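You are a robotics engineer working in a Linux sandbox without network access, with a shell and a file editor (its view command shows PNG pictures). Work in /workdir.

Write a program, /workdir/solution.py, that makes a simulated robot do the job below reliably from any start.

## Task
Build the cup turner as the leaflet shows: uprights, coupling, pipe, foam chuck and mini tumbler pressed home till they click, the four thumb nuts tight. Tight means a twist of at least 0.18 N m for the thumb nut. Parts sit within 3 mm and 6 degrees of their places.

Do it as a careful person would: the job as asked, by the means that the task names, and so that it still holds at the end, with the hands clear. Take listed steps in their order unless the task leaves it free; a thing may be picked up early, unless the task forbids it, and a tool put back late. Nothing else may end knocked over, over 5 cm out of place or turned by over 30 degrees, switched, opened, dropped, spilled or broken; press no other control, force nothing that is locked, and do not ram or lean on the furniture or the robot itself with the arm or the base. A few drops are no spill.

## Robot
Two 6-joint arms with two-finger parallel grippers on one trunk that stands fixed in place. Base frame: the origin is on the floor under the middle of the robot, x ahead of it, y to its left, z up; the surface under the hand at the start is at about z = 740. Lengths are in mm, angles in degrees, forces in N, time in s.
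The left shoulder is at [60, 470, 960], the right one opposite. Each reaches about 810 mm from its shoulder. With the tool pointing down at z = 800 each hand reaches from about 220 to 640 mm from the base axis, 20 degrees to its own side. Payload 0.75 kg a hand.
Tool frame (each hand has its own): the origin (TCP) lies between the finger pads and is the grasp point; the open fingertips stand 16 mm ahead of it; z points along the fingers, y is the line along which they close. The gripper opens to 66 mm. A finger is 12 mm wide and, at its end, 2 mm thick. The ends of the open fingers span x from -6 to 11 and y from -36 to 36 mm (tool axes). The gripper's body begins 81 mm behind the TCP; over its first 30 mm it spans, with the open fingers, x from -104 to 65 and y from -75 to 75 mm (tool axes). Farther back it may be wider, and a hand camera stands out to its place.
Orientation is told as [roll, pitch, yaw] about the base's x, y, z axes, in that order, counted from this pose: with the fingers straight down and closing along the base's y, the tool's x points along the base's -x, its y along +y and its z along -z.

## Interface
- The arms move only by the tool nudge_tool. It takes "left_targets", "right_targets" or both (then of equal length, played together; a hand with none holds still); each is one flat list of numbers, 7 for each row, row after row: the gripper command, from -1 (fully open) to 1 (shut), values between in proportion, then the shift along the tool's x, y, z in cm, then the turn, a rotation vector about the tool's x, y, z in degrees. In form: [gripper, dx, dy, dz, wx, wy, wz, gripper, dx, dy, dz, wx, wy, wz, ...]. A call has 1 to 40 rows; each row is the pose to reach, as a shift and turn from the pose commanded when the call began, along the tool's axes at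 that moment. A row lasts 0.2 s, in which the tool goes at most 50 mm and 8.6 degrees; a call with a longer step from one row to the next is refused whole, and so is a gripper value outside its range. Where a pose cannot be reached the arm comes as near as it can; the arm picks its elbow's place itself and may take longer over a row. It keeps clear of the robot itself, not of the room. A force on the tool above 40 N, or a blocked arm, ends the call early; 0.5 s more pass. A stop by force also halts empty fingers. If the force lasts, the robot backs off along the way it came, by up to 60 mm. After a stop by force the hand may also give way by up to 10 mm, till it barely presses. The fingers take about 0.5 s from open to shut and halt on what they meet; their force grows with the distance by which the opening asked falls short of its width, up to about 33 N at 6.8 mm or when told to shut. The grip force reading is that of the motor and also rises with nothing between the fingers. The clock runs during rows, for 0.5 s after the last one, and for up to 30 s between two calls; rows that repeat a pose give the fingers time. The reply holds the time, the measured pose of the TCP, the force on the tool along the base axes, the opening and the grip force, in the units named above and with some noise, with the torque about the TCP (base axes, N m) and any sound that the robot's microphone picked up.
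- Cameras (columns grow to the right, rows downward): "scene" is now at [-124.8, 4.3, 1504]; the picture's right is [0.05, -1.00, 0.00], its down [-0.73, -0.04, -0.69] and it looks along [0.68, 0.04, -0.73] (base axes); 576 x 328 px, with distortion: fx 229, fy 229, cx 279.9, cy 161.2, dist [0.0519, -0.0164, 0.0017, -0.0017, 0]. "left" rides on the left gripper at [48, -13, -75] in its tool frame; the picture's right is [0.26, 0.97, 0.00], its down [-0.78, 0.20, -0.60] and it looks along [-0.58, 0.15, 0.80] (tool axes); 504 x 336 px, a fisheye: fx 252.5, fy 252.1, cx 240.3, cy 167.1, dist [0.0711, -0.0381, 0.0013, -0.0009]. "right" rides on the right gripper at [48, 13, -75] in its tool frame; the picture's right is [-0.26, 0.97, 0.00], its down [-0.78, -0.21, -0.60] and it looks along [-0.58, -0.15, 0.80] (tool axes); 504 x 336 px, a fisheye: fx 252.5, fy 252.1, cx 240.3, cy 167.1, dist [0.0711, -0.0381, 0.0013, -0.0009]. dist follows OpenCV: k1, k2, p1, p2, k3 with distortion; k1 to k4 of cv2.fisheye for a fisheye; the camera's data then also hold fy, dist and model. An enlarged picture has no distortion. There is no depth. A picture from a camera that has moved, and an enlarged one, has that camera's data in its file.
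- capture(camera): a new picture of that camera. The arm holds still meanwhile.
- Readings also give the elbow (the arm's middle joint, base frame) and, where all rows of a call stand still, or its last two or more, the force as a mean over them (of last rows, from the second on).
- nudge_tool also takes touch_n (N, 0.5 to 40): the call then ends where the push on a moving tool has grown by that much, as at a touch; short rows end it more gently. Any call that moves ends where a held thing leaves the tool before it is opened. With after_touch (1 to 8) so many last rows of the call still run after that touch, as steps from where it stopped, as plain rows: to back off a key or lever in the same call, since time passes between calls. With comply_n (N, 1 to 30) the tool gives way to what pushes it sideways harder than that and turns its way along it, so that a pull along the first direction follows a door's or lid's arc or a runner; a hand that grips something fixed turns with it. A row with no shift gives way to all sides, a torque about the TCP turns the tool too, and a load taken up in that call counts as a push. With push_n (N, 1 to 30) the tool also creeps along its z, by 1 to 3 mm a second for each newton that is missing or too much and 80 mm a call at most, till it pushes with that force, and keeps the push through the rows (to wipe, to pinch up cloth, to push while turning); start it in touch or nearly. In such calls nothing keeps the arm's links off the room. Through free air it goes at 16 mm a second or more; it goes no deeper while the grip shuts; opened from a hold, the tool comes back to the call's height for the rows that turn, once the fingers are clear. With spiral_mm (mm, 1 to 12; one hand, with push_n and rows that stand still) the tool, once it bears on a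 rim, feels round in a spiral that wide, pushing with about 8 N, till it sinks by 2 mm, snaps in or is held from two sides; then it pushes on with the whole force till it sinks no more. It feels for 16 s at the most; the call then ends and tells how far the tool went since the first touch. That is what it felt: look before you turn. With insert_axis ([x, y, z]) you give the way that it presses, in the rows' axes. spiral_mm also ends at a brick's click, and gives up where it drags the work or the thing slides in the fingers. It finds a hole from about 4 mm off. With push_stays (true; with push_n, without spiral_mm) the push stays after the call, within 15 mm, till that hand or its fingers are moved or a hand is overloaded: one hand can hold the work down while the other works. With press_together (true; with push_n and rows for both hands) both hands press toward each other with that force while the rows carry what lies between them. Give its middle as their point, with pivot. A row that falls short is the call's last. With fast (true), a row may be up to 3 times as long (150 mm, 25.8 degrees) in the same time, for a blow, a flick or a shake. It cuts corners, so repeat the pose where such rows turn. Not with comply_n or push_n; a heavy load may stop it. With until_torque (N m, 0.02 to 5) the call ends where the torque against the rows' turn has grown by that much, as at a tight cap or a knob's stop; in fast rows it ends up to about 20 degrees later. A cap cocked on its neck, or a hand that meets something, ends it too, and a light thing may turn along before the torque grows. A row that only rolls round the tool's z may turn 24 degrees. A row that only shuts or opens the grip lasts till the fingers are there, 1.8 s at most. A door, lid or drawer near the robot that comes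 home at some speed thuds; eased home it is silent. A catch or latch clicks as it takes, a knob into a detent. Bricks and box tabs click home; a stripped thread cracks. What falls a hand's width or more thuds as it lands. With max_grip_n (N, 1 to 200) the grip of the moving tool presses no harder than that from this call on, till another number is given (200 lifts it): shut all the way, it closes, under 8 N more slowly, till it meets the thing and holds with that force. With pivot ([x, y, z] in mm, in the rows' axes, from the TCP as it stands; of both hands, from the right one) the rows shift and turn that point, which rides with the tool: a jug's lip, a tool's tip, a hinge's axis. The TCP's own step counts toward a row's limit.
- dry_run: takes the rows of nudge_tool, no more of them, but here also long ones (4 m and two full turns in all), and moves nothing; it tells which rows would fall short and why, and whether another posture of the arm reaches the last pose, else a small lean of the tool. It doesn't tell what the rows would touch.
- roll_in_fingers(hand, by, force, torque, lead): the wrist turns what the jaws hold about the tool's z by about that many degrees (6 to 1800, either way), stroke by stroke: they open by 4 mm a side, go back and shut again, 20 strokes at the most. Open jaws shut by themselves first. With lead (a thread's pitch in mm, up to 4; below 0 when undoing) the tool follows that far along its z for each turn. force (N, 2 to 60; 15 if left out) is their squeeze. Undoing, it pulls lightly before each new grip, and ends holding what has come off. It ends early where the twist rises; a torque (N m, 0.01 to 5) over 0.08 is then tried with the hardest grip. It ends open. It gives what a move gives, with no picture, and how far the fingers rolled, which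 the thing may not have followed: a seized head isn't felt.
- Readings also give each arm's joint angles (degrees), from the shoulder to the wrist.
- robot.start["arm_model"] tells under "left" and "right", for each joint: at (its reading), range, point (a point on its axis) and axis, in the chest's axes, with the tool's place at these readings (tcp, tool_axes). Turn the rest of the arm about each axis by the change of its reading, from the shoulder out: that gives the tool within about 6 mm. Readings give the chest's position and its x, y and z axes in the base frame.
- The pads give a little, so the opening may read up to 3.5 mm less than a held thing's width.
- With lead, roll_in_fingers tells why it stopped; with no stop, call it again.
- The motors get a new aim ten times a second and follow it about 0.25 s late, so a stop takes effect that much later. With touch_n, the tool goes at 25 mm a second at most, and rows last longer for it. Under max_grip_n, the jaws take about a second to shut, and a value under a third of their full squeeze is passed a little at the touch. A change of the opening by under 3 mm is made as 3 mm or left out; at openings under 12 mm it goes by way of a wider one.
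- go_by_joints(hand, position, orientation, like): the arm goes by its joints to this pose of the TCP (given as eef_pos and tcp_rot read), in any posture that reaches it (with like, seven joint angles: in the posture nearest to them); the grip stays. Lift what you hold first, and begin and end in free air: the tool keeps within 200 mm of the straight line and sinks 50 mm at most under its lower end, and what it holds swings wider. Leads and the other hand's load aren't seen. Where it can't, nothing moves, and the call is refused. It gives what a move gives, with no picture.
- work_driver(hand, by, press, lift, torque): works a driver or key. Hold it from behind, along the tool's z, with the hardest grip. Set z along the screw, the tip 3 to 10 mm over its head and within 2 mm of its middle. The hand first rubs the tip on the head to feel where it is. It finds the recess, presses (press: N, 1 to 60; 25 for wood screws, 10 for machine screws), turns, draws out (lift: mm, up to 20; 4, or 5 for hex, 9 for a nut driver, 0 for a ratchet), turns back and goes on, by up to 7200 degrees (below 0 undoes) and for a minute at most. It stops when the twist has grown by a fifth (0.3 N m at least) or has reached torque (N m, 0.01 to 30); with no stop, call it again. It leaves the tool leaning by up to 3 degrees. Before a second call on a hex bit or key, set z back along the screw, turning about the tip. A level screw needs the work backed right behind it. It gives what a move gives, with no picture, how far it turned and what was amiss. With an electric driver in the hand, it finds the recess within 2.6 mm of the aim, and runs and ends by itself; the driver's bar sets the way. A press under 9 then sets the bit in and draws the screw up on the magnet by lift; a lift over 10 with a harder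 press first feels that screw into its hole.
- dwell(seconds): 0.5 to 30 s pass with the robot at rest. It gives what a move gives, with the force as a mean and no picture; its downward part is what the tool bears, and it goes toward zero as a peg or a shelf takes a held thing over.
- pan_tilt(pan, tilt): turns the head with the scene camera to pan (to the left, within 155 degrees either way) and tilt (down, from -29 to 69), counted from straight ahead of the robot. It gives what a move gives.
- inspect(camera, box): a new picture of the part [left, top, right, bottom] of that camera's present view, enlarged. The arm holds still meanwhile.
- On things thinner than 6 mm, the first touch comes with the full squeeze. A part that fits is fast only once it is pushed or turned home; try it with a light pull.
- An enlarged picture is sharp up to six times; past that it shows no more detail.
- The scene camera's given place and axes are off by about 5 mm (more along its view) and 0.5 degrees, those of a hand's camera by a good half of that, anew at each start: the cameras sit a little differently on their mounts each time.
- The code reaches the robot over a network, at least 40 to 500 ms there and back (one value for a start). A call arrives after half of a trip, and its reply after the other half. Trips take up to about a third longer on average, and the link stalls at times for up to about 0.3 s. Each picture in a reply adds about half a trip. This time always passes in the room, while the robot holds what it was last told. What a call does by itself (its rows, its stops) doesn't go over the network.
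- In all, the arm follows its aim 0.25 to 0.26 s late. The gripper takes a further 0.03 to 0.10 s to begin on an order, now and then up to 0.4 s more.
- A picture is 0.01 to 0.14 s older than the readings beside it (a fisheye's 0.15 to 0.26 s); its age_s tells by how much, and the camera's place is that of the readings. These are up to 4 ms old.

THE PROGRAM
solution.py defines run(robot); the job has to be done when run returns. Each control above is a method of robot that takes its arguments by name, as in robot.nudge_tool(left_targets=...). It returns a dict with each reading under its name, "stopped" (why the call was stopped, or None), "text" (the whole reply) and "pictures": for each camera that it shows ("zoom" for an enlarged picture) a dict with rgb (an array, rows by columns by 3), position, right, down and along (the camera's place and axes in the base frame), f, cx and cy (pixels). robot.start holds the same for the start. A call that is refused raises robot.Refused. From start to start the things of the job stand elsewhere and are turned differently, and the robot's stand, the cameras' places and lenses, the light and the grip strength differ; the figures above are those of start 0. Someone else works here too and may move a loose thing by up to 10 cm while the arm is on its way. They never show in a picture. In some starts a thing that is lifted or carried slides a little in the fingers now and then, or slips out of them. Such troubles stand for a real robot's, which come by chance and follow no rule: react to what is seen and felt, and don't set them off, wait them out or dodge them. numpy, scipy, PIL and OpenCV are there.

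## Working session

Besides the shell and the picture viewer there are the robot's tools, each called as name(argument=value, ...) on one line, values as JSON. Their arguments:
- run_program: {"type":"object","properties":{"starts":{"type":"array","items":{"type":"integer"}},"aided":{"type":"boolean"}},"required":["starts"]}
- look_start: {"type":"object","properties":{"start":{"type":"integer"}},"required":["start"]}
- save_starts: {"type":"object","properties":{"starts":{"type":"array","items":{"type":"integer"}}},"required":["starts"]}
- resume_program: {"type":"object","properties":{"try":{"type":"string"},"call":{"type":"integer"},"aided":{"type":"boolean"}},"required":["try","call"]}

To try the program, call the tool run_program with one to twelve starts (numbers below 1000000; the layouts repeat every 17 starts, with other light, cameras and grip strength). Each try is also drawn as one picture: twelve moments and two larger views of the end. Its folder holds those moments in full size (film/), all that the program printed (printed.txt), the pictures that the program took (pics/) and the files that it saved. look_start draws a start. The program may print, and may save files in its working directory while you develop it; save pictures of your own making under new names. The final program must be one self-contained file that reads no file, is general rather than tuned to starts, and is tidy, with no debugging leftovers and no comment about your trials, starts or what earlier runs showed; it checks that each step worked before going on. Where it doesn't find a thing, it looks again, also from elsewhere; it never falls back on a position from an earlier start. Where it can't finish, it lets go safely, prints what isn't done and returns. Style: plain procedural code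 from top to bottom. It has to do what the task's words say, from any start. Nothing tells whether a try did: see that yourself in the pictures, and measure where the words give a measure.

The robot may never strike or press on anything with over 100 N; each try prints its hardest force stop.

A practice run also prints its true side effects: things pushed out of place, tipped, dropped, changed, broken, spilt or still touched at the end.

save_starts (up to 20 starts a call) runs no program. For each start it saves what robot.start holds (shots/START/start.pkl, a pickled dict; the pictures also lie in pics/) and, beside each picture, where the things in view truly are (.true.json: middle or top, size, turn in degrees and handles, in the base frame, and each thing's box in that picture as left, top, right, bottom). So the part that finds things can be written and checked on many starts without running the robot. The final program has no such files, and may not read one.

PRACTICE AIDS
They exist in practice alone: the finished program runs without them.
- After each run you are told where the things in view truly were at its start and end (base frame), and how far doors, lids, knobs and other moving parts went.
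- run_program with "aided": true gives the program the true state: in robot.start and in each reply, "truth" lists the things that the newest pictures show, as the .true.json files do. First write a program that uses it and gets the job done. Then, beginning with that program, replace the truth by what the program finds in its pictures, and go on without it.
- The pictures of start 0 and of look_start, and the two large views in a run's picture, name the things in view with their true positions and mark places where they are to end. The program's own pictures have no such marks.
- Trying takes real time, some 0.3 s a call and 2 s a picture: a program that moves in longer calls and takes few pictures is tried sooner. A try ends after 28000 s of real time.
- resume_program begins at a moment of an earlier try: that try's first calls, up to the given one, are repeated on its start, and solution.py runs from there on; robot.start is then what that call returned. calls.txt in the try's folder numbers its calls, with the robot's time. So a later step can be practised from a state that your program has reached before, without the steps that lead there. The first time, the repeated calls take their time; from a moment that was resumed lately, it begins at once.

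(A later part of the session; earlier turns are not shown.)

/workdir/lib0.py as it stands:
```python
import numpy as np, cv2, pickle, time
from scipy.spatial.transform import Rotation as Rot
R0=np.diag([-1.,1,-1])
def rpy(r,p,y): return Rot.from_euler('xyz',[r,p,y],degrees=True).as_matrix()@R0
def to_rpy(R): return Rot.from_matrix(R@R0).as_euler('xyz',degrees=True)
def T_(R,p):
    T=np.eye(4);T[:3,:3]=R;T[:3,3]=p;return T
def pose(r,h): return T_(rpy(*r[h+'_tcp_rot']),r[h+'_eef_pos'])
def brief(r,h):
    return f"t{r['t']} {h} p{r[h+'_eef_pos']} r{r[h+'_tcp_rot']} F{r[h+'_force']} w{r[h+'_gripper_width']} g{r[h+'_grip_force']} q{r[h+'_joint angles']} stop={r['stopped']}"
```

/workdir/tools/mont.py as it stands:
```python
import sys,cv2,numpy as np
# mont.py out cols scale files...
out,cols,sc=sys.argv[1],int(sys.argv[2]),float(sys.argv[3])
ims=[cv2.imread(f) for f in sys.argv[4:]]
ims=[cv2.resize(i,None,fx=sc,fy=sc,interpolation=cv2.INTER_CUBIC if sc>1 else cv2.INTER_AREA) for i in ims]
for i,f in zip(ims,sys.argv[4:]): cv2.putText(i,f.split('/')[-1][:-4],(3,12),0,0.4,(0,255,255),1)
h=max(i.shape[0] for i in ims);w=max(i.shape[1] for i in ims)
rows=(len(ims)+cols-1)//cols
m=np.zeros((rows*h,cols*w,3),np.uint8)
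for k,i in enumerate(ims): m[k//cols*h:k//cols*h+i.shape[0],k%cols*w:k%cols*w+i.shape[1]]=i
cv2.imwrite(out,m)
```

run_program(starts=[0])

```text
start 0: the program ran to its end; ended at 17 s after 14 calls; force stops 0; side effects: none; picture: runs/003_start0/film.png
truly, at the start (base frame, mm): turner base middle [481.0, 73.0, 753.0], turned -114.0 degrees; motor clamp middle [390.0, 530.0, 764.0], turned -31.0 degrees; thick washer middle [308.0, 497.0, 760.0], turned 91.0 degrees; thick washer middle [309.0, 443.0, 760.0], turned 91.0 degrees; pipe clamp middle [401.0, 426.0, 760.0], turned -89.0 degrees; thick washer middle [310.0, 389.0, 760.0], turned 91.0 degrees; thick washer middle [311.0, 335.0, 760.0], turned 91.0 degrees; gear motor middle [523.0, 351.0, 777.0], turned -180.0 degrees; drip pan middle [406.0, -212.0, 758.0], turned -95.0 degrees; cord peg middle [396.0, -317.0, 786.0], turned 85.0 degrees; cord peg middle [393.0, -353.0, 786.0], turned 85.0 degrees; motor upright middle [520.0, 500.0, 823.0], turned -89.0 degrees; thumb nut middle [340.0, -174.0, 762.0], turned 85.0 degrees; thumb nut middle [306.0, -130.0, 749.0], turned 86.0 degrees; pipe upright middle [521.0, 428.0, 816.0], turned -89.0 degrees; thumb nut middle [330.0, -282.0, 762.0], turned 85.0 degrees
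truly, at the end (base frame, mm): turner base middle [481.0, 73.0, 753.0], turned -114.0 degrees; motor clamp middle [390.0, 530.0, 764.0], turned -31.0 degrees; pipe clamp middle [401.0, 426.0, 760.0], turned -89.0 degrees; gear motor middle [523.0, 351.0, 777.0], turned -180.0 degrees; drip pan middle [406.0, -212.0, 758.0], turned -95.0 degrees; cord peg middle [396.0, -317.0, 786.0], turned 85.0 degrees; cord peg middle [393.0, -353.0, 786.0], turned 85.0 degrees; motor upright middle [520.0, 500.0, 823.0], turned -89.0 degrees; thumb nut middle [340.0, -174.0, 762.0], turned 85.0 degrees; thumb nut middle [306.0, -130.0, 749.0], turned 86.0 degrees; pipe upright middle [521.0, 428.0, 816.0], turned -89.0 degrees; thumb nut middle [330.0, -282.0, 762.0], turned 85.0 degrees; thumb nut middle [353.0, -383.0, 754.0], turned 96.0 degrees; brass coupling middle [403.0, 350.0, 770.0], turned -179.0 degrees; turner pipe middle [567.0, -275.0, 772.0], turned -5.0 degrees; foam chuck middle [496.0, -196.0, 775.0], turned 174.0 degrees
t11.4 left p[537.1, 95.2, 890.0] r[1.4, -38.7, -0.7] F[-4.8, 5.3, -0.5] w66.0 g0.1 q[47.1, 39.5, 0.0, 71.5, -39.0, 48.3, 68.1] stop=None
t: 16.3
left_eef_pos: [538.1, 93.8, 891.0]
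left_tcp_rot: [1.1, -39.1, -0.4]
left_force: [-2.4, 3.7, 1.4]
left_mean force: [-2.8, 3.02, 0.64]
left_wrist_torque: [0.02, 0.03, 0.03]
left_gripper_width: 66.0
left_grip_force: 0.0
left_joint angles: [47.1, 39.6, 0.0, 71.3, -39.3, 48.1, 68.5]
left_elbow: [221.1, 295.9, 1153.2]
right_eef_pos: [251.5, -399.6, 1075.7]
right_tcp_rot: [-0.5, 1.0, 0.0]
right_force: [1.8, 0.7, 0.6]
right_mean force: [1.94, 1.43, 0.24]
right_wrist_torque: [-0.01, -0.05, -0.02]
right_gripper_width: 66.0
right_grip_force: 0.1
right_joint angles: [20.3, -28.5, 0.0, 114.1, -0.1, 95.7, 20.1]
right_elbow: [-24.9, -502.0, 1252.0]
left joints allow a turn about the tool's z of: [240.0, -100.0]
chest position: [-0.0, -0.2, 960.1]
chest axes: [[1.0, 0.0, 0.0], [0.0, 1.0, 0.0], [0.0, 0.0, 1.0]]
head pan, tilt: [3.0, 42.0] dict_keys(['stopped', 'text', 't', 'left_eef_pos', 'left_tcp_rot', 'left_force', 'left_mean force', 'left_wrist_torque', 'left_gripper_width', 'left_grip_force', 'left_joint angles', 'left_elbow', 'right_eef_pos', 'right_tcp_rot', 'right_force', 'right_mean force', 'right_wrist_torque', 'right_gripper_width', 'right_grip_force', 'right_joint angles', 'right_elbow', "left joints allow a turn about the tool's z of", 'chest position', 'chest axes', 'head pan, tilt', 'pictures']) dict_keys([])
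```

```bash
cd /workdir; ls runs/003_start0/pics/*.png; python3 tools/mont.py /tmp/m.png 2 1.5 $(ls runs/003_start0/pics/*zoom.png | head -4);  python3 tools/mont.py /tmp/m2.png 3 1 $(ls runs/003_start0/pics/*.png | tail -5)
```

```text
runs/003_start0/pics/000_left.png
runs/003_start0/pics/000_right.png
runs/003_start0/pics/000_scene.png
runs/003_start0/pics/005_zoom.png
runs/003_start0/pics/006_zoom.png
runs/003_start0/pics/007_zoom.png
runs/003_start0/pics/008_zoom.png
runs/003_start0/pics/011_left.png
runs/003_start0/pics/012_zoom.png
runs/003_start0/pics/013_zoom.png
runs/003_start0/pics/014_zoom.png
runs/003_start0/pics/015_zoom.png
```

View /tmp/m.png

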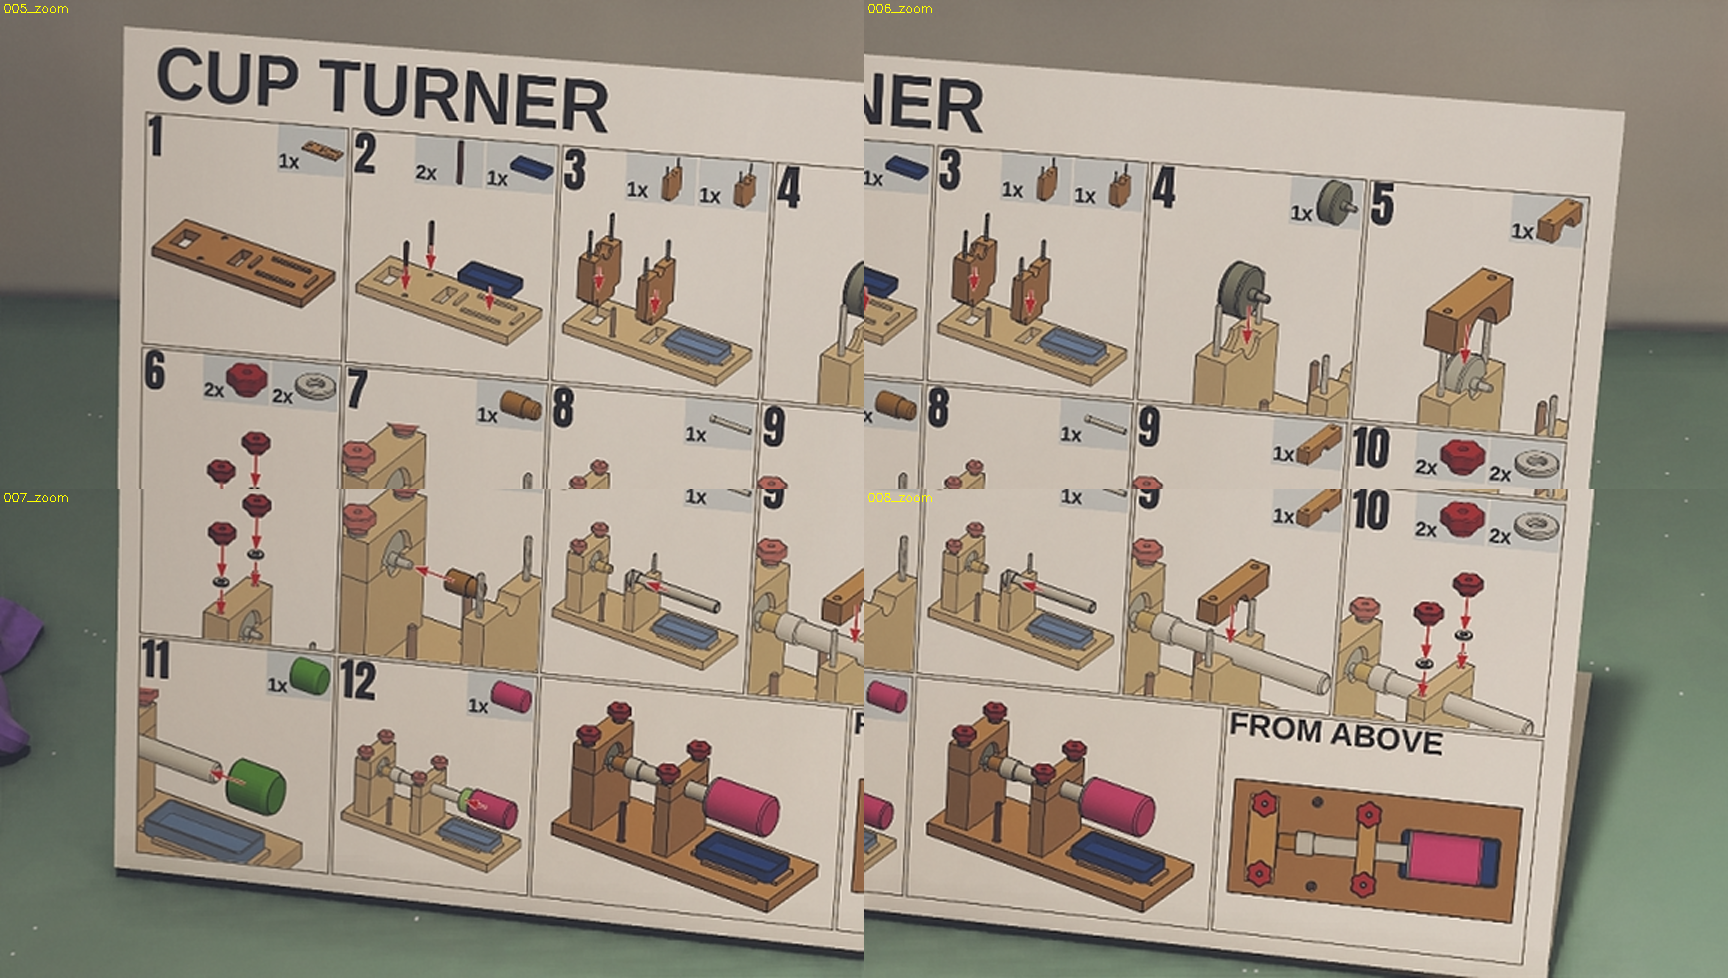

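View /tmp/m2.png

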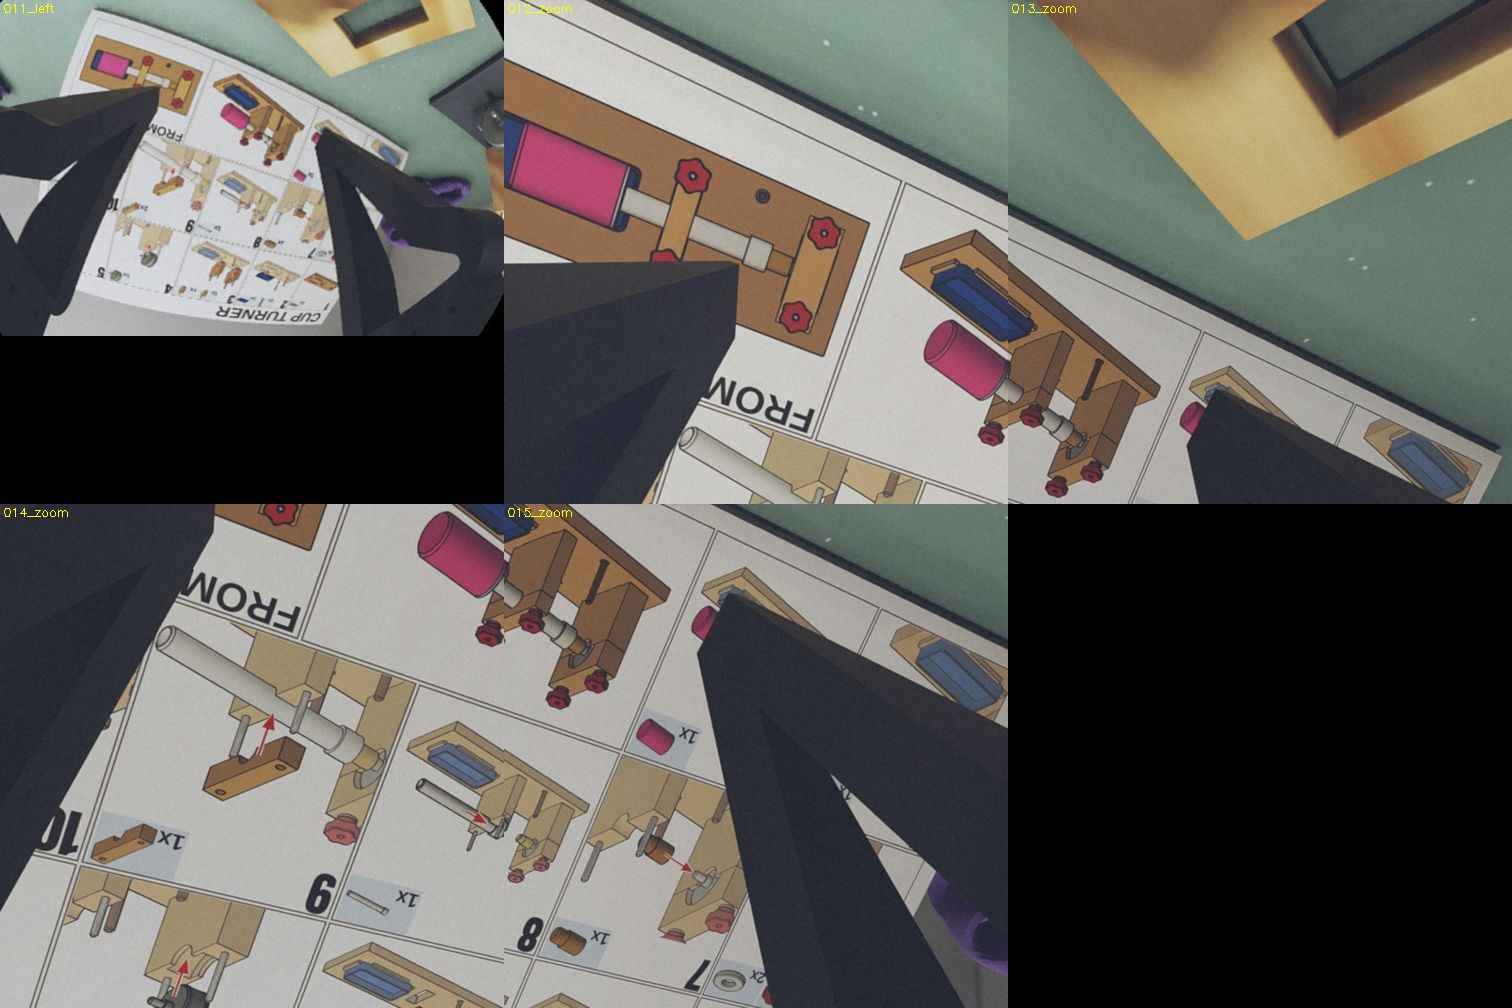

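```bash
cd /workdir; cat >> lib0.py <<'E'
def proj(c,P):
    P=np.atleast_2d(P)-c['position']; X=np.c_[P@c['right'],P@c['down'],P@c['along']]
    return np.c_[c['f']*X[:,0]/X[:,2]+c['cx'],c['f']*X[:,1]/X[:,2]+c['cy']]
E
cat > solution.py <<'E'
import sys; sys.path.insert(0,'/workdir')
from lib0 import *
def run(robot):
    t0=time.time()
    print(robot.start['chest position'],robot.start['chest axes'],robot.start['arm_model']['left']['point'][0],robot.start['left_eef_pos'],robot.start['right_eef_pos'])
    r=robot.go_by_joints(hand='left',position=[150,560,1100],orientation=[0,0,45])
    r=robot.go_by_joints(hand='right',position=[150,-560,1100],orientation=[0,0,-45])
    r=robot.pan_tilt(pan=0,tilt=50)
    print(time.time()-t0)
    r=robot.capture(camera='scene'); c=r['pictures']['scene']
    print(time.time()-t0)
    out=[r]
    for (y0,y1) in ((260,600),(-120,260),(-450,-80)):
        uv=proj(c,np.array([[x,y,z] for x,z in ((250,740),(620,860)) for y in (y0,y1)],float))
        b=[*uv.min(0),*uv.max(0)]
        out.append(robot.inspect(camera='scene',box=[int(v) for v in b]))
        print(time.time()-t0)
    pickle.dump(out,open('data.pkl','wb'))
E
```

```text
(no output)
```

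run_program(starts=[0,1,2,3,4,5,6,7,8], aided=true)

```text
start 0: the program ran to its end; ended at 11 s after 7 calls; force stops 0; side effects: none; picture: runs/004_start0/film.png
truly, at the start (base frame, mm): turner base middle [481.0, 73.0, 753.0], turned -114.0 degrees; motor clamp middle [390.0, 530.0, 764.0], turned -31.0 degrees; thick washer middle [308.0, 497.0, 760.0], turned 91.0 degrees; thick washer middle [309.0, 443.0, 760.0], turned 91.0 degrees; pipe clamp middle [401.0, 426.0, 760.0], turned -89.0 degrees; thick washer middle [310.0, 389.0, 760.0], turned 91.0 degrees; thick washer middle [311.0, 335.0, 760.0], turned 91.0 degrees; gear motor middle [523.0, 351.0, 777.0], turned -180.0 degrees; drip pan middle [406.0, -212.0, 758.0], turned -95.0 degrees; cord peg middle [396.0, -317.0, 786.0], turned 85.0 degrees; cord peg middle [393.0, -353.0, 786.0], turned 85.0 degrees; motor upright middle [520.0, 500.0, 823.0], turned -89.0 degrees; thumb nut middle [340.0, -174.0, 762.0], turned 85.0 degrees; thumb nut middle [306.0, -130.0, 749.0], turned 86.0 degrees; pipe upright middle [521.0, 428.0, 816.0], turned -89.0 degrees; thumb nut middle [330.0, -282.0, 762.0], turned 85.0 degrees
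truly, at the end (base frame, mm): turner base middle [481.0, 73.0, 753.0], turned -114.0 degrees; motor clamp middle [390.0, 530.0, 764.0], turned -31.0 degrees; thick washer middle [308.0, 497.0, 760.0], turned 91.0 degrees; thick washer middle [309.0, 443.0, 760.0], turned 91.0 degrees; pipe clamp middle [401.0, 426.0, 760.0], turned -89.0 degrees; thick washer middle [310.0, 389.0, 760.0], turned 91.0 degrees; thick washer middle [311.0, 335.0, 760.0], turned 91.0 degrees; gear motor middle [523.0, 351.0, 777.0], turned -180.0 degrees; drip pan middle [406.0, -212.0, 758.0], turned -95.0 degrees; cord peg middle [396.0, -317.0, 786.0], turned 85.0 degrees; cord peg middle [393.0, -353.0, 786.0], turned 85.0 degrees; motor upright middle [520.0, 500.0, 823.0], turned -89.0 degrees; thumb nut middle [340.0, -174.0, 762.0], turned 85.0 degrees; thumb nut middle [306.0, -130.0, 749.0], turned 86.0 degrees; pipe upright middle [521.0, 428.0, 816.0], turned -89.0 degrees; thumb nut middle [330.0, -282.0, 762.0], turned 85.0 degrees
[-0.0, -0.2, 960.1] [[1.0, 0.0, 0.0], [0.0, 1.0, 0.0], [0.0, 0.0, 1.0]] [60.0, 470.0, -48.1] [349.3, 56.0, 981.7] [354.1, -222.6, 1040.5]
6.030505180358887
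7.450280666351318
8.726019859313965
9.989215612411499
11.320324420928955

start 1: the program ran to its end; ended at 8 s after 7 calls; force stops 0; side effects: none; picture: runs/004_start1/film.png
truly, at the start (base frame, mm): turner base middle [459.0, 58.0, 753.0], turned 15.0 degrees; motor clamp middle [415.0, 490.0, 767.0], turned -90.0 degrees; thick washer middle [323.0, 491.0, 760.0], turned 90.0 degrees; thick washer middle [323.0, 437.0, 760.0], turned 90.0 degrees; pipe clamp middle [415.0, 418.0, 760.0], turned -90.0 degrees; thick washer middle [323.0, 383.0, 760.0], turned 90.0 degrees; thick washer middle [323.0, 329.0, 760.0], turned 90.0 degrees; gear motor middle [535.0, 341.0, 777.0], turned 179.0 degrees; drip pan middle [387.0, -209.0, 758.0], turned -87.0 degrees; cord peg middle [393.0, -315.0, 786.0], turned 93.0 degrees; cord peg middle [396.0, -351.0, 786.0], turned 93.0 degrees; motor upright middle [535.0, 490.0, 823.0], turned -90.0 degrees; thumb nut middle [309.0, -161.0, 757.0], turned 130.0 degrees; thumb nut middle [307.0, -220.0, 757.0], turned -91.0 degrees; pipe upright middle [535.0, 418.0, 816.0], turned -90.0 degrees; thumb nut middle [322.0, -290.0, 762.0], turned 93.0 degrees
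truly, at the end (base frame, mm): turner base middle [459.0, 58.0, 753.0], turned 15.0 degrees; motor clamp middle [415.0, 490.0, 767.0], turned -90.0 degrees; thick washer middle [323.0, 491.0, 760.0], turned 90.0 degrees; thick washer middle [323.0, 437.0, 760.0], turned 90.0 degrees; pipe clamp middle [415.0, 418.0, 760.0], turned -90.0 degrees; thick washer middle [323.0, 383.0, 760.0], turned 90.0 degrees; thick washer middle [323.0, 329.0, 760.0], turned 90.0 degrees; gear motor middle [535.0, 341.0, 777.0], turned 179.0 degrees; drip pan middle [387.0, -209.0, 758.0], turned -87.0 degrees; cord peg middle [393.0, -315.0, 786.0], turned 93.0 degrees; cord peg middle [396.0, -351.0, 786.0], turned 93.0 degrees; motor upright middle [535.0, 490.0, 823.0], turned -90.0 degrees; thumb nut middle [309.0, -161.0, 757.0], turned 130.0 degrees; thumb nut middle [307.0, -220.0, 757.0], turned -91.0 degrees; pipe upright middle [535.0, 418.0, 816.0], turned -90.0 degrees; thumb nut middle [322.0, -290.0, 762.0], turned 93.0 degrees
[-0.0, 0.0, 960.0] [[1.0, 0.0, 0.0], [0.0, 1.0, 0.0], [0.0, 0.0, 1.0]] [60.0, 470.0, -48.0] [280.1, 74.9, 1077.3] [311.1, -169.4, 1071.3]
7.4925384521484375
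8.884235382080078
10.314727544784546
11.517012596130371
12.730573177337646

start 2: the program ran to its end; ended at 9 s after 7 calls; force stops 0; side effects: none; picture: runs/004_start2/film.png
truly, at the start (base frame, mm): turner base middle [455.0, 74.0, 753.0], turned 14.0 degrees; motor clamp middle [393.0, 483.0, 767.0], turned -86.0 degrees; thick washer middle [302.0, 478.0, 760.0], turned 94.0 degrees; thick washer middle [305.0, 424.0, 760.0], turned 94.0 degrees; pipe clamp middle [398.0, 412.0, 760.0], turned -86.0 degrees; thick washer middle [309.0, 370.0, 760.0], turned 94.0 degrees; thick washer middle [313.0, 316.0, 760.0], turned 94.0 degrees; gear motor middle [524.0, 343.0, 777.0], turned -177.0 degrees; drip pan middle [397.0, -200.0, 758.0], turned -90.0 degrees; cord peg middle [397.0, -306.0, 786.0], turned 90.0 degrees; cord peg middle [397.0, -342.0, 786.0], turned 90.0 degrees; motor upright middle [513.0, 492.0, 823.0], turned -86.0 degrees; thumb nut middle [327.0, -169.0, 762.0], turned 90.0 degrees; thumb nut middle [335.0, -234.0, 759.0], turned -80.0 degrees; pipe upright middle [518.0, 420.0, 816.0], turned -86.0 degrees; thumb nut middle [327.0, -277.0, 762.0], turned 90.0 degrees
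truly, at the end (base frame, mm): turner base middle [455.0, 74.0, 753.0], turned 14.0 degrees; motor clamp middle [393.0, 483.0, 767.0], turned -86.0 degrees; thick washer middle [302.0, 478.0, 760.0], turned 94.0 degrees; thick washer middle [305.0, 424.0, 760.0], turned 94.0 degrees; pipe clamp middle [398.0, 412.0, 760.0], turned -86.0 degrees; thick washer middle [309.0, 370.0, 760.0], turned 94.0 degrees; thick washer middle [313.0, 316.0, 760.0], turned 94.0 degrees; gear motor middle [524.0, 343.0, 777.0], turned -177.0 degrees; drip pan middle [397.0, -200.0, 758.0], turned -90.0 degrees; cord peg middle [397.0, -306.0, 786.0], turned 90.0 degrees; cord peg middle [397.0, -342.0, 786.0], turned 90.0 degrees; motor upright middle [513.0, 492.0, 823.0], turned -86.0 degrees; thumb nut middle [327.0, -169.0, 762.0], turned 90.0 degrees; thumb nut middle [335.0, -234.0, 759.0], turned -80.0 degrees; pipe upright middle [518.0, 420.0, 816.0], turned -86.0 degrees; thumb nut middle [327.0, -277.0, 762.0], turned 90.0 degrees
[0.1, -0.2, 960.1] [[1.0, 0.0, 0.0], [0.0, 1.0, 0.0], [0.0, 0.0, 1.0]] [60.0, 470.0, -48.0] [343.6, 85.3, 983.4] [333.8, -251.8, 1045.9]
7.240567445755005
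8.816193580627441
10.117290496826172
11.481901168823242
12.6880624294281

start 3: the program ran to its end; ended at 7 s after 7 calls; force stops 0; side effects: none; picture: runs/004_start3/film.png
truly, at the start (base frame, mm): turner base middle [449.0, -3.0, 753.0], turned -13.0 degrees; motor clamp middle [415.0, 440.0, 767.0], turned -90.0 degrees; thick washer middle [323.0, 441.0, 760.0], turned 90.0 degrees; thick washer middle [323.0, 387.0, 760.0], turned 90.0 degrees; pipe clamp middle [418.0, 389.0, 760.0], turned -96.0 degrees; thick washer middle [323.0, 333.0, 760.0], turned 90.0 degrees; thick washer middle [323.0, 279.0, 760.0], turned 90.0 degrees; gear motor middle [535.0, 291.0, 777.0], turned 179.0 degrees; drip pan middle [397.0, -265.0, 758.0], turned -91.0 degrees; cord peg middle [395.0, -371.0, 786.0], turned 89.0 degrees; cord peg middle [394.0, -407.0, 786.0], turned 89.0 degrees; motor upright middle [535.0, 440.0, 823.0], turned -90.0 degrees; thumb nut middle [328.0, -232.0, 762.0], turned 89.0 degrees; thumb nut middle [327.0, -286.0, 762.0], turned 89.0 degrees; pipe upright middle [535.0, 368.0, 816.0], turned -90.0 degrees; thumb nut middle [342.0, -374.0, 757.0], turned -37.0 degrees
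truly, at the end (base frame, mm): turner base middle [449.0, -3.0, 753.0], turned -13.0 degrees; motor clamp middle [415.0, 440.0, 767.0], turned -90.0 degrees; thick washer middle [323.0, 441.0, 760.0], turned 90.0 degrees; thick washer middle [323.0, 387.0, 760.0], turned 90.0 degrees; pipe clamp middle [418.0, 389.0, 760.0], turned -96.0 degrees; thick washer middle [323.0, 333.0, 760.0], turned 90.0 degrees; thick washer middle [323.0, 279.0, 760.0], turned 90.0 degrees; gear motor middle [535.0, 291.0, 777.0], turned 179.0 degrees; drip pan middle [397.0, -265.0, 758.0], turned -91.0 degrees; cord peg middle [395.0, -371.0, 786.0], turned 89.0 degrees; cord peg middle [394.0, -407.0, 786.0], turned 89.0 degrees; motor upright middle [535.0, 440.0, 823.0], turned -90.0 degrees; thumb nut middle [328.0, -232.0, 762.0], turned 89.0 degrees; thumb nut middle [327.0, -286.0, 762.0], turned 89.0 degrees; pipe upright middle [535.0, 368.0, 816.0], turned -90.0 degrees; thumb nut middle [342.0, -374.0, 757.0], turned -37.0 degrees
[0.0, 0.0, 959.9] [[1.0, 0.0, 0.0], [0.0, 1.0, 0.0], [0.0, 0.0, 1.0]] [60.0, 470.0, -48.0] [353.7, 8.0, 956.7] [431.8, -406.5, 1086.4]
5.144686222076416
6.780811071395874
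7.8333775997161865
8.740931987762451
9.696147680282593

start 4: the program ran to its end; ended at 6 s after 7 calls; force stops 0; side effects: none; picture: runs/004_start4/film.png
truly, at the start (base frame, mm): turner base middle [539.0, 2.0, 753.0], turned 104.0 degrees; motor clamp middle [461.0, 403.0, 767.0], turned -90.0 degrees; thick washer middle [369.0, 404.0, 760.0], turned 90.0 degrees; thick washer middle [369.0, 350.0, 760.0], turned 90.0 degrees; pipe clamp middle [461.0, 331.0, 760.0], turned -90.0 degrees; thick washer middle [369.0, 296.0, 760.0], turned 90.0 degrees; thick washer middle [369.0, 242.0, 760.0], turned 90.0 degrees; gear motor middle [581.0, 255.0, 777.0], turned 179.0 degrees; drip pan middle [466.0, -307.0, 758.0], turned -100.0 degrees; cord peg middle [449.0, -411.0, 786.0], turned 80.0 degrees; cord peg middle [443.0, -447.0, 786.0], turned 80.0 degrees; motor upright middle [581.0, 404.0, 823.0], turned -90.0 degrees; thumb nut middle [402.0, -265.0, 762.0], turned 80.0 degrees; thumb nut middle [393.0, -318.0, 762.0], turned 80.0 degrees; pipe upright middle [581.0, 332.0, 816.0], turned -90.0 degrees; thumb nut middle [384.0, -371.0, 762.0], turned 80.0 degrees
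truly, at the end (base frame, mm): turner base middle [539.0, 2.0, 753.0], turned 104.0 degrees; motor clamp middle [461.0, 403.0, 767.0], turned -90.0 degrees; thick washer middle [369.0, 404.0, 760.0], turned 90.0 degrees; thick washer middle [369.0, 350.0, 760.0], turned 90.0 degrees; pipe clamp middle [461.0, 331.0, 760.0], turned -90.0 degrees; thick washer middle [369.0, 296.0, 760.0], turned 90.0 degrees; thick washer middle [369.0, 242.0, 760.0], turned 90.0 degrees; gear motor middle [581.0, 255.0, 777.0], turned 179.0 degrees; drip pan middle [466.0, -307.0, 758.0], turned -100.0 degrees; cord peg middle [449.0, -411.0, 786.0], turned 80.0 degrees; cord peg middle [443.0, -447.0, 786.0], turned 80.0 degrees; motor upright middle [581.0, 404.0, 823.0], turned -90.0 degrees; thumb nut middle [402.0, -265.0, 762.0], turned 80.0 degrees; thumb nut middle [393.0, -318.0, 762.0], turned 80.0 degrees; pipe upright middle [581.0, 332.0, 816.0], turned -90.0 degrees; thumb nut middle [384.0, -371.0, 762.0], turned 80.0 degrees
[0.0, 0.1, 960.1] [[1.0, 0.0, 0.0], [0.0, 1.0, 0.0], [0.0, 0.0, 1.0]] [60.0, 470.0, -48.0] [289.6, 21.0, 1045.3] [341.9, -326.9, 1069.2]
6.0545501708984375
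7.031855821609497
7.80068039894104
8.444424629211426
9.084277629852295

start 5: the program ran to its end; ended at 7 s after 7 calls; force stops 0; side effects: none; picture: runs/004_start5/film.png
truly, at the start (base frame, mm): turner base middle [532.0, 120.0, 753.0], turned -91.0 degrees; motor clamp middle [536.0, 542.0, 767.0], turned -176.0 degrees; thick washer middle [423.0, 541.0, 760.0], turned 90.0 degrees; thick washer middle [423.0, 487.0, 760.0], turned 90.0 degrees; pipe clamp middle [515.0, 468.0, 760.0], turned -90.0 degrees; thick washer middle [423.0, 433.0, 760.0], turned 90.0 degrees; thick washer middle [423.0, 379.0, 760.0], turned 90.0 degrees; gear motor middle [635.0, 391.0, 777.0], turned 179.0 degrees; drip pan middle [504.0, -145.0, 758.0], turned -94.0 degrees; cord peg middle [497.0, -251.0, 786.0], turned 86.0 degrees; cord peg middle [495.0, -286.0, 786.0], turned 86.0 degrees; motor upright middle [635.0, 540.0, 823.0], turned -90.0 degrees; thumb nut middle [411.0, -100.0, 757.0], turned -148.0 degrees; thumb nut middle [432.0, -163.0, 762.0], turned 86.0 degrees; pipe upright middle [635.0, 468.0, 816.0], turned -90.0 degrees; thumb nut middle [455.0, -316.0, 749.0], turned -82.0 degrees
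truly, at the end (base frame, mm): turner base middle [532.0, 120.0, 753.0], turned -91.0 degrees; motor clamp middle [536.0, 542.0, 767.0], turned -176.0 degrees; thick washer middle [423.0, 541.0, 760.0], turned 90.0 degrees; thick washer middle [423.0, 487.0, 760.0], turned 90.0 degrees; pipe clamp middle [515.0, 468.0, 760.0], turned -90.0 degrees; thick washer middle [423.0, 433.0, 760.0], turned 90.0 degrees; thick washer middle [423.0, 379.0, 760.0], turned 90.0 degrees; gear motor middle [635.0, 391.0, 777.0], turned 179.0 degrees; drip pan middle [504.0, -145.0, 758.0], turned -94.0 degrees; cord peg middle [497.0, -251.0, 786.0], turned 86.0 degrees; cord peg middle [495.0, -286.0, 786.0], turned 86.0 degrees; motor upright middle [635.0, 540.0, 823.0], turned -90.0 degrees; thumb nut middle [411.0, -100.0, 757.0], turned -148.0 degrees; thumb nut middle [432.0, -163.0, 762.0], turned 86.0 degrees; pipe upright middle [635.0, 468.0, 816.0], turned -90.0 degrees; thumb nut middle [455.0, -316.0, 749.0], turned -82.0 degrees
[0.1, -0.1, 960.0] [[1.0, 0.0, 0.0], [0.0, 1.0, 0.0], [0.0, 0.0, 1.0]] [60.0, 470.0, -48.1] [337.7, 106.9, 995.2] [328.5, -132.6, 1034.2]
7.040037631988525
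8.301262855529785
9.616539001464844
10.755831241607666
11.917293787002563

start 6: the program ran to its end; ended at 8 s after 7 calls; force stops 0; side effects: none; picture: runs/004_start6/film.png
truly, at the start (base frame, mm): turner base middle [462.0, 27.0, 753.0], turned -154.0 degrees; motor clamp middle [414.0, 476.0, 767.0], turned -112.0 degrees; thick washer middle [322.0, 449.0, 760.0], turned 89.0 degrees; thick washer middle [321.0, 395.0, 760.0], turned 89.0 degrees; pipe clamp middle [413.0, 375.0, 760.0], turned -91.0 degrees; thick washer middle [321.0, 341.0, 760.0], turned 89.0 degrees; thick washer middle [320.0, 287.0, 760.0], turned 89.0 degrees; gear motor middle [532.0, 297.0, 777.0], turned 178.0 degrees; drip pan middle [422.0, -249.0, 758.0], turned -101.0 degrees; cord peg middle [403.0, -354.0, 786.0], turned 79.0 degrees; cord peg middle [396.0, -389.0, 786.0], turned 79.0 degrees; motor upright middle [534.0, 446.0, 823.0], turned -91.0 degrees; thumb nut middle [373.0, -182.0, 757.0], turned 52.0 degrees; thumb nut middle [353.0, -243.0, 758.0], turned -169.0 degrees; pipe upright middle [533.0, 374.0, 816.0], turned -91.0 degrees; thumb nut middle [361.0, -346.0, 757.0], turned -19.0 degrees
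truly, at the end (base frame, mm): turner base middle [462.0, 27.0, 753.0], turned -154.0 degrees; motor clamp middle [414.0, 476.0, 767.0], turned -112.0 degrees; thick washer middle [322.0, 449.0, 760.0], turned 89.0 degrees; thick washer middle [321.0, 395.0, 760.0], turned 89.0 degrees; pipe clamp middle [413.0, 375.0, 760.0], turned -91.0 degrees; thick washer middle [321.0, 341.0, 760.0], turned 89.0 degrees; thick washer middle [320.0, 287.0, 760.0], turned 89.0 degrees; gear motor middle [532.0, 297.0, 777.0], turned 178.0 degrees; drip pan middle [422.0, -249.0, 758.0], turned -101.0 degrees; cord peg middle [403.0, -354.0, 786.0], turned 79.0 degrees; cord peg middle [396.0, -389.0, 786.0], turned 79.0 degrees; motor upright middle [534.0, 446.0, 823.0], turned -91.0 degrees; thumb nut middle [373.0, -182.0, 757.0], turned 52.0 degrees; thumb nut middle [353.0, -243.0, 758.0], turned -169.0 degrees; pipe upright middle [533.0, 374.0, 816.0], turned -91.0 degrees; thumb nut middle [361.0, -346.0, 757.0], turned -19.0 degrees
[-0.2, -0.2, 960.0] [[1.0, 0.0, 0.0], [0.0, 1.0, 0.0], [0.0, 0.0, 1.0]] [60.0, 470.0, -48.0] [283.7, 62.1, 1074.5] [409.7, -320.1, 981.6]
6.185361623764038
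7.464433431625366
8.478489875793457
9.477167844772339
10.533334016799927

start 7: the program ran to its end; ended at 7 s after 7 calls; force stops 0; side effects: none; picture: runs/004_start7/film.png
truly, at the start (base frame, mm): turner base middle [527.0, -2.0, 753.0], turned 63.0 degrees; motor clamp middle [529.0, 363.0, 767.0], turned -95.0 degrees; thick washer middle [423.0, 391.0, 760.0], turned 90.0 degrees; thick washer middle [423.0, 337.0, 760.0], turned 90.0 degrees; pipe clamp middle [515.0, 318.0, 760.0], turned -90.0 degrees; gear motor middle [635.0, 241.0, 777.0], turned 179.0 degrees; drip pan middle [497.0, -300.0, 758.0], turned -90.0 degrees; cord peg middle [497.0, -406.0, 786.0], turned 90.0 degrees; cord peg middle [497.0, -442.0, 786.0], turned 90.0 degrees; motor upright middle [641.0, 524.0, 756.0], turned -130.0 degrees; thumb nut middle [402.0, -237.0, 757.0], turned -40.0 degrees; thumb nut middle [442.0, -321.0, 759.0], turned -162.0 degrees; pipe upright middle [635.0, 318.0, 816.0], turned -90.0 degrees; thumb nut middle [398.0, -372.0, 757.0], turned 3.0 degrees; thumb nut middle [396.0, -474.0, 749.0], turned -177.0 degrees; brass coupling middle [515.0, 242.0, 770.0], turned 179.0 degrees
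truly, at the end (base frame, mm): turner base middle [527.0, -2.0, 753.0], turned 63.0 degrees; motor clamp middle [529.0, 363.0, 767.0], turned -95.0 degrees; thick washer middle [423.0, 391.0, 760.0], turned 90.0 degrees; thick washer middle [423.0, 337.0, 760.0], turned 90.0 degrees; pipe clamp middle [515.0, 318.0, 760.0], turned -90.0 degrees; gear motor middle [635.0, 241.0, 777.0], turned 179.0 degrees; drip pan middle [497.0, -300.0, 758.0], turned -90.0 degrees; cord peg middle [497.0, -406.0, 786.0], turned 90.0 degrees; cord peg middle [497.0, -442.0, 786.0], turned 90.0 degrees; motor upright middle [641.0, 524.0, 756.0], turned -130.0 degrees; thumb nut middle [402.0, -237.0, 757.0], turned -40.0 degrees; thumb nut middle [442.0, -321.0, 759.0], turned -162.0 degrees; pipe upright middle [635.0, 318.0, 816.0], turned -90.0 degrees; thumb nut middle [398.0, -372.0, 757.0], turned 3.0 degrees; thumb nut middle [396.0, -474.0, 749.0], turned -177.0 degrees; brass coupling middle [515.0, 242.0, 770.0], turned 179.0 degrees
[0.0, -0.0, 960.0] [[1.0, 0.0, 0.0], [0.0, 1.0, 0.0], [0.0, 0.0, 1.0]] [60.0, 470.0, -48.0] [288.9, 25.4, 1035.0] [465.0, -355.1, 982.5]
6.018880844116211
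8.076133489608765
9.277511596679688
10.38911509513855
11.526608943939209

start 8: the program ran to its end; ended at 8 s after 7 calls; force stops 0; side effects: none; picture: runs/004_start8/film.png
truly, at the start (base frame, mm): turner base middle [483.0, 56.0, 753.0], turned -151.0 degrees; motor clamp middle [439.0, 528.0, 764.0], turned 140.0 degrees; thick washer middle [373.0, 491.0, 760.0], turned 90.0 degrees; thick washer middle [373.0, 437.0, 760.0], turned 90.0 degrees; pipe clamp middle [454.0, 434.0, 760.0], turned 104.0 degrees; thick washer middle [373.0, 383.0, 760.0], turned 90.0 degrees; thick washer middle [373.0, 329.0, 760.0], turned 90.0 degrees; gear motor middle [585.0, 341.0, 777.0], turned 1.0 degrees; drip pan middle [455.0, -212.0, 758.0], turned -90.0 degrees; cord peg middle [456.0, -318.0, 786.0], turned 90.0 degrees; cord peg middle [456.0, -354.0, 786.0], turned 90.0 degrees; motor upright middle [578.0, 612.0, 756.0], turned 88.0 degrees; thumb nut middle [343.0, -192.0, 749.0], turned 31.0 degrees; thumb nut middle [361.0, -247.0, 757.0], turned 134.0 degrees; pipe upright middle [585.0, 418.0, 816.0], turned -90.0 degrees; thumb nut middle [392.0, -302.0, 759.0], turned -89.0 degrees
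truly, at the end (base frame, mm): turner base middle [483.0, 56.0, 753.0], turned -151.0 degrees; motor clamp middle [439.0, 528.0, 764.0], turned 140.0 degrees; thick washer middle [373.0, 491.0, 760.0], turned 90.0 degrees; thick washer middle [373.0, 437.0, 760.0], turned 90.0 degrees; pipe clamp middle [454.0, 434.0, 760.0], turned 104.0 degrees; thick washer middle [373.0, 383.0, 760.0], turned 90.0 degrees; thick washer middle [373.0, 329.0, 760.0], turned 90.0 degrees; gear motor middle [585.0, 341.0, 777.0], turned 1.0 degrees; drip pan middle [455.0, -212.0, 758.0], turned -90.0 degrees; cord peg middle [456.0, -318.0, 786.0], turned 90.0 degrees; cord peg middle [456.0, -354.0, 786.0], turned 90.0 degrees; motor upright middle [578.0, 612.0, 756.0], turned 88.0 degrees; thumb nut middle [343.0, -192.0, 749.0], turned 31.0 degrees; thumb nut middle [361.0, -247.0, 757.0], turned 134.0 degrees; pipe upright middle [585.0, 418.0, 816.0], turned -90.0 degrees; thumb nut middle [392.0, -302.0, 759.0], turned -89.0 degrees
[-0.1, -0.1, 960.0] [[1.0, 0.0, 0.0], [0.0, 1.0, 0.0], [0.0, 0.0, 1.0]] [60.0, 470.0, -48.0] [285.5, 53.6, 1076.1] [359.8, -213.9, 1045.8]
5.633172273635864
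6.540337562561035
7.324849843978882
8.122815132141113
9.000288009643555
```

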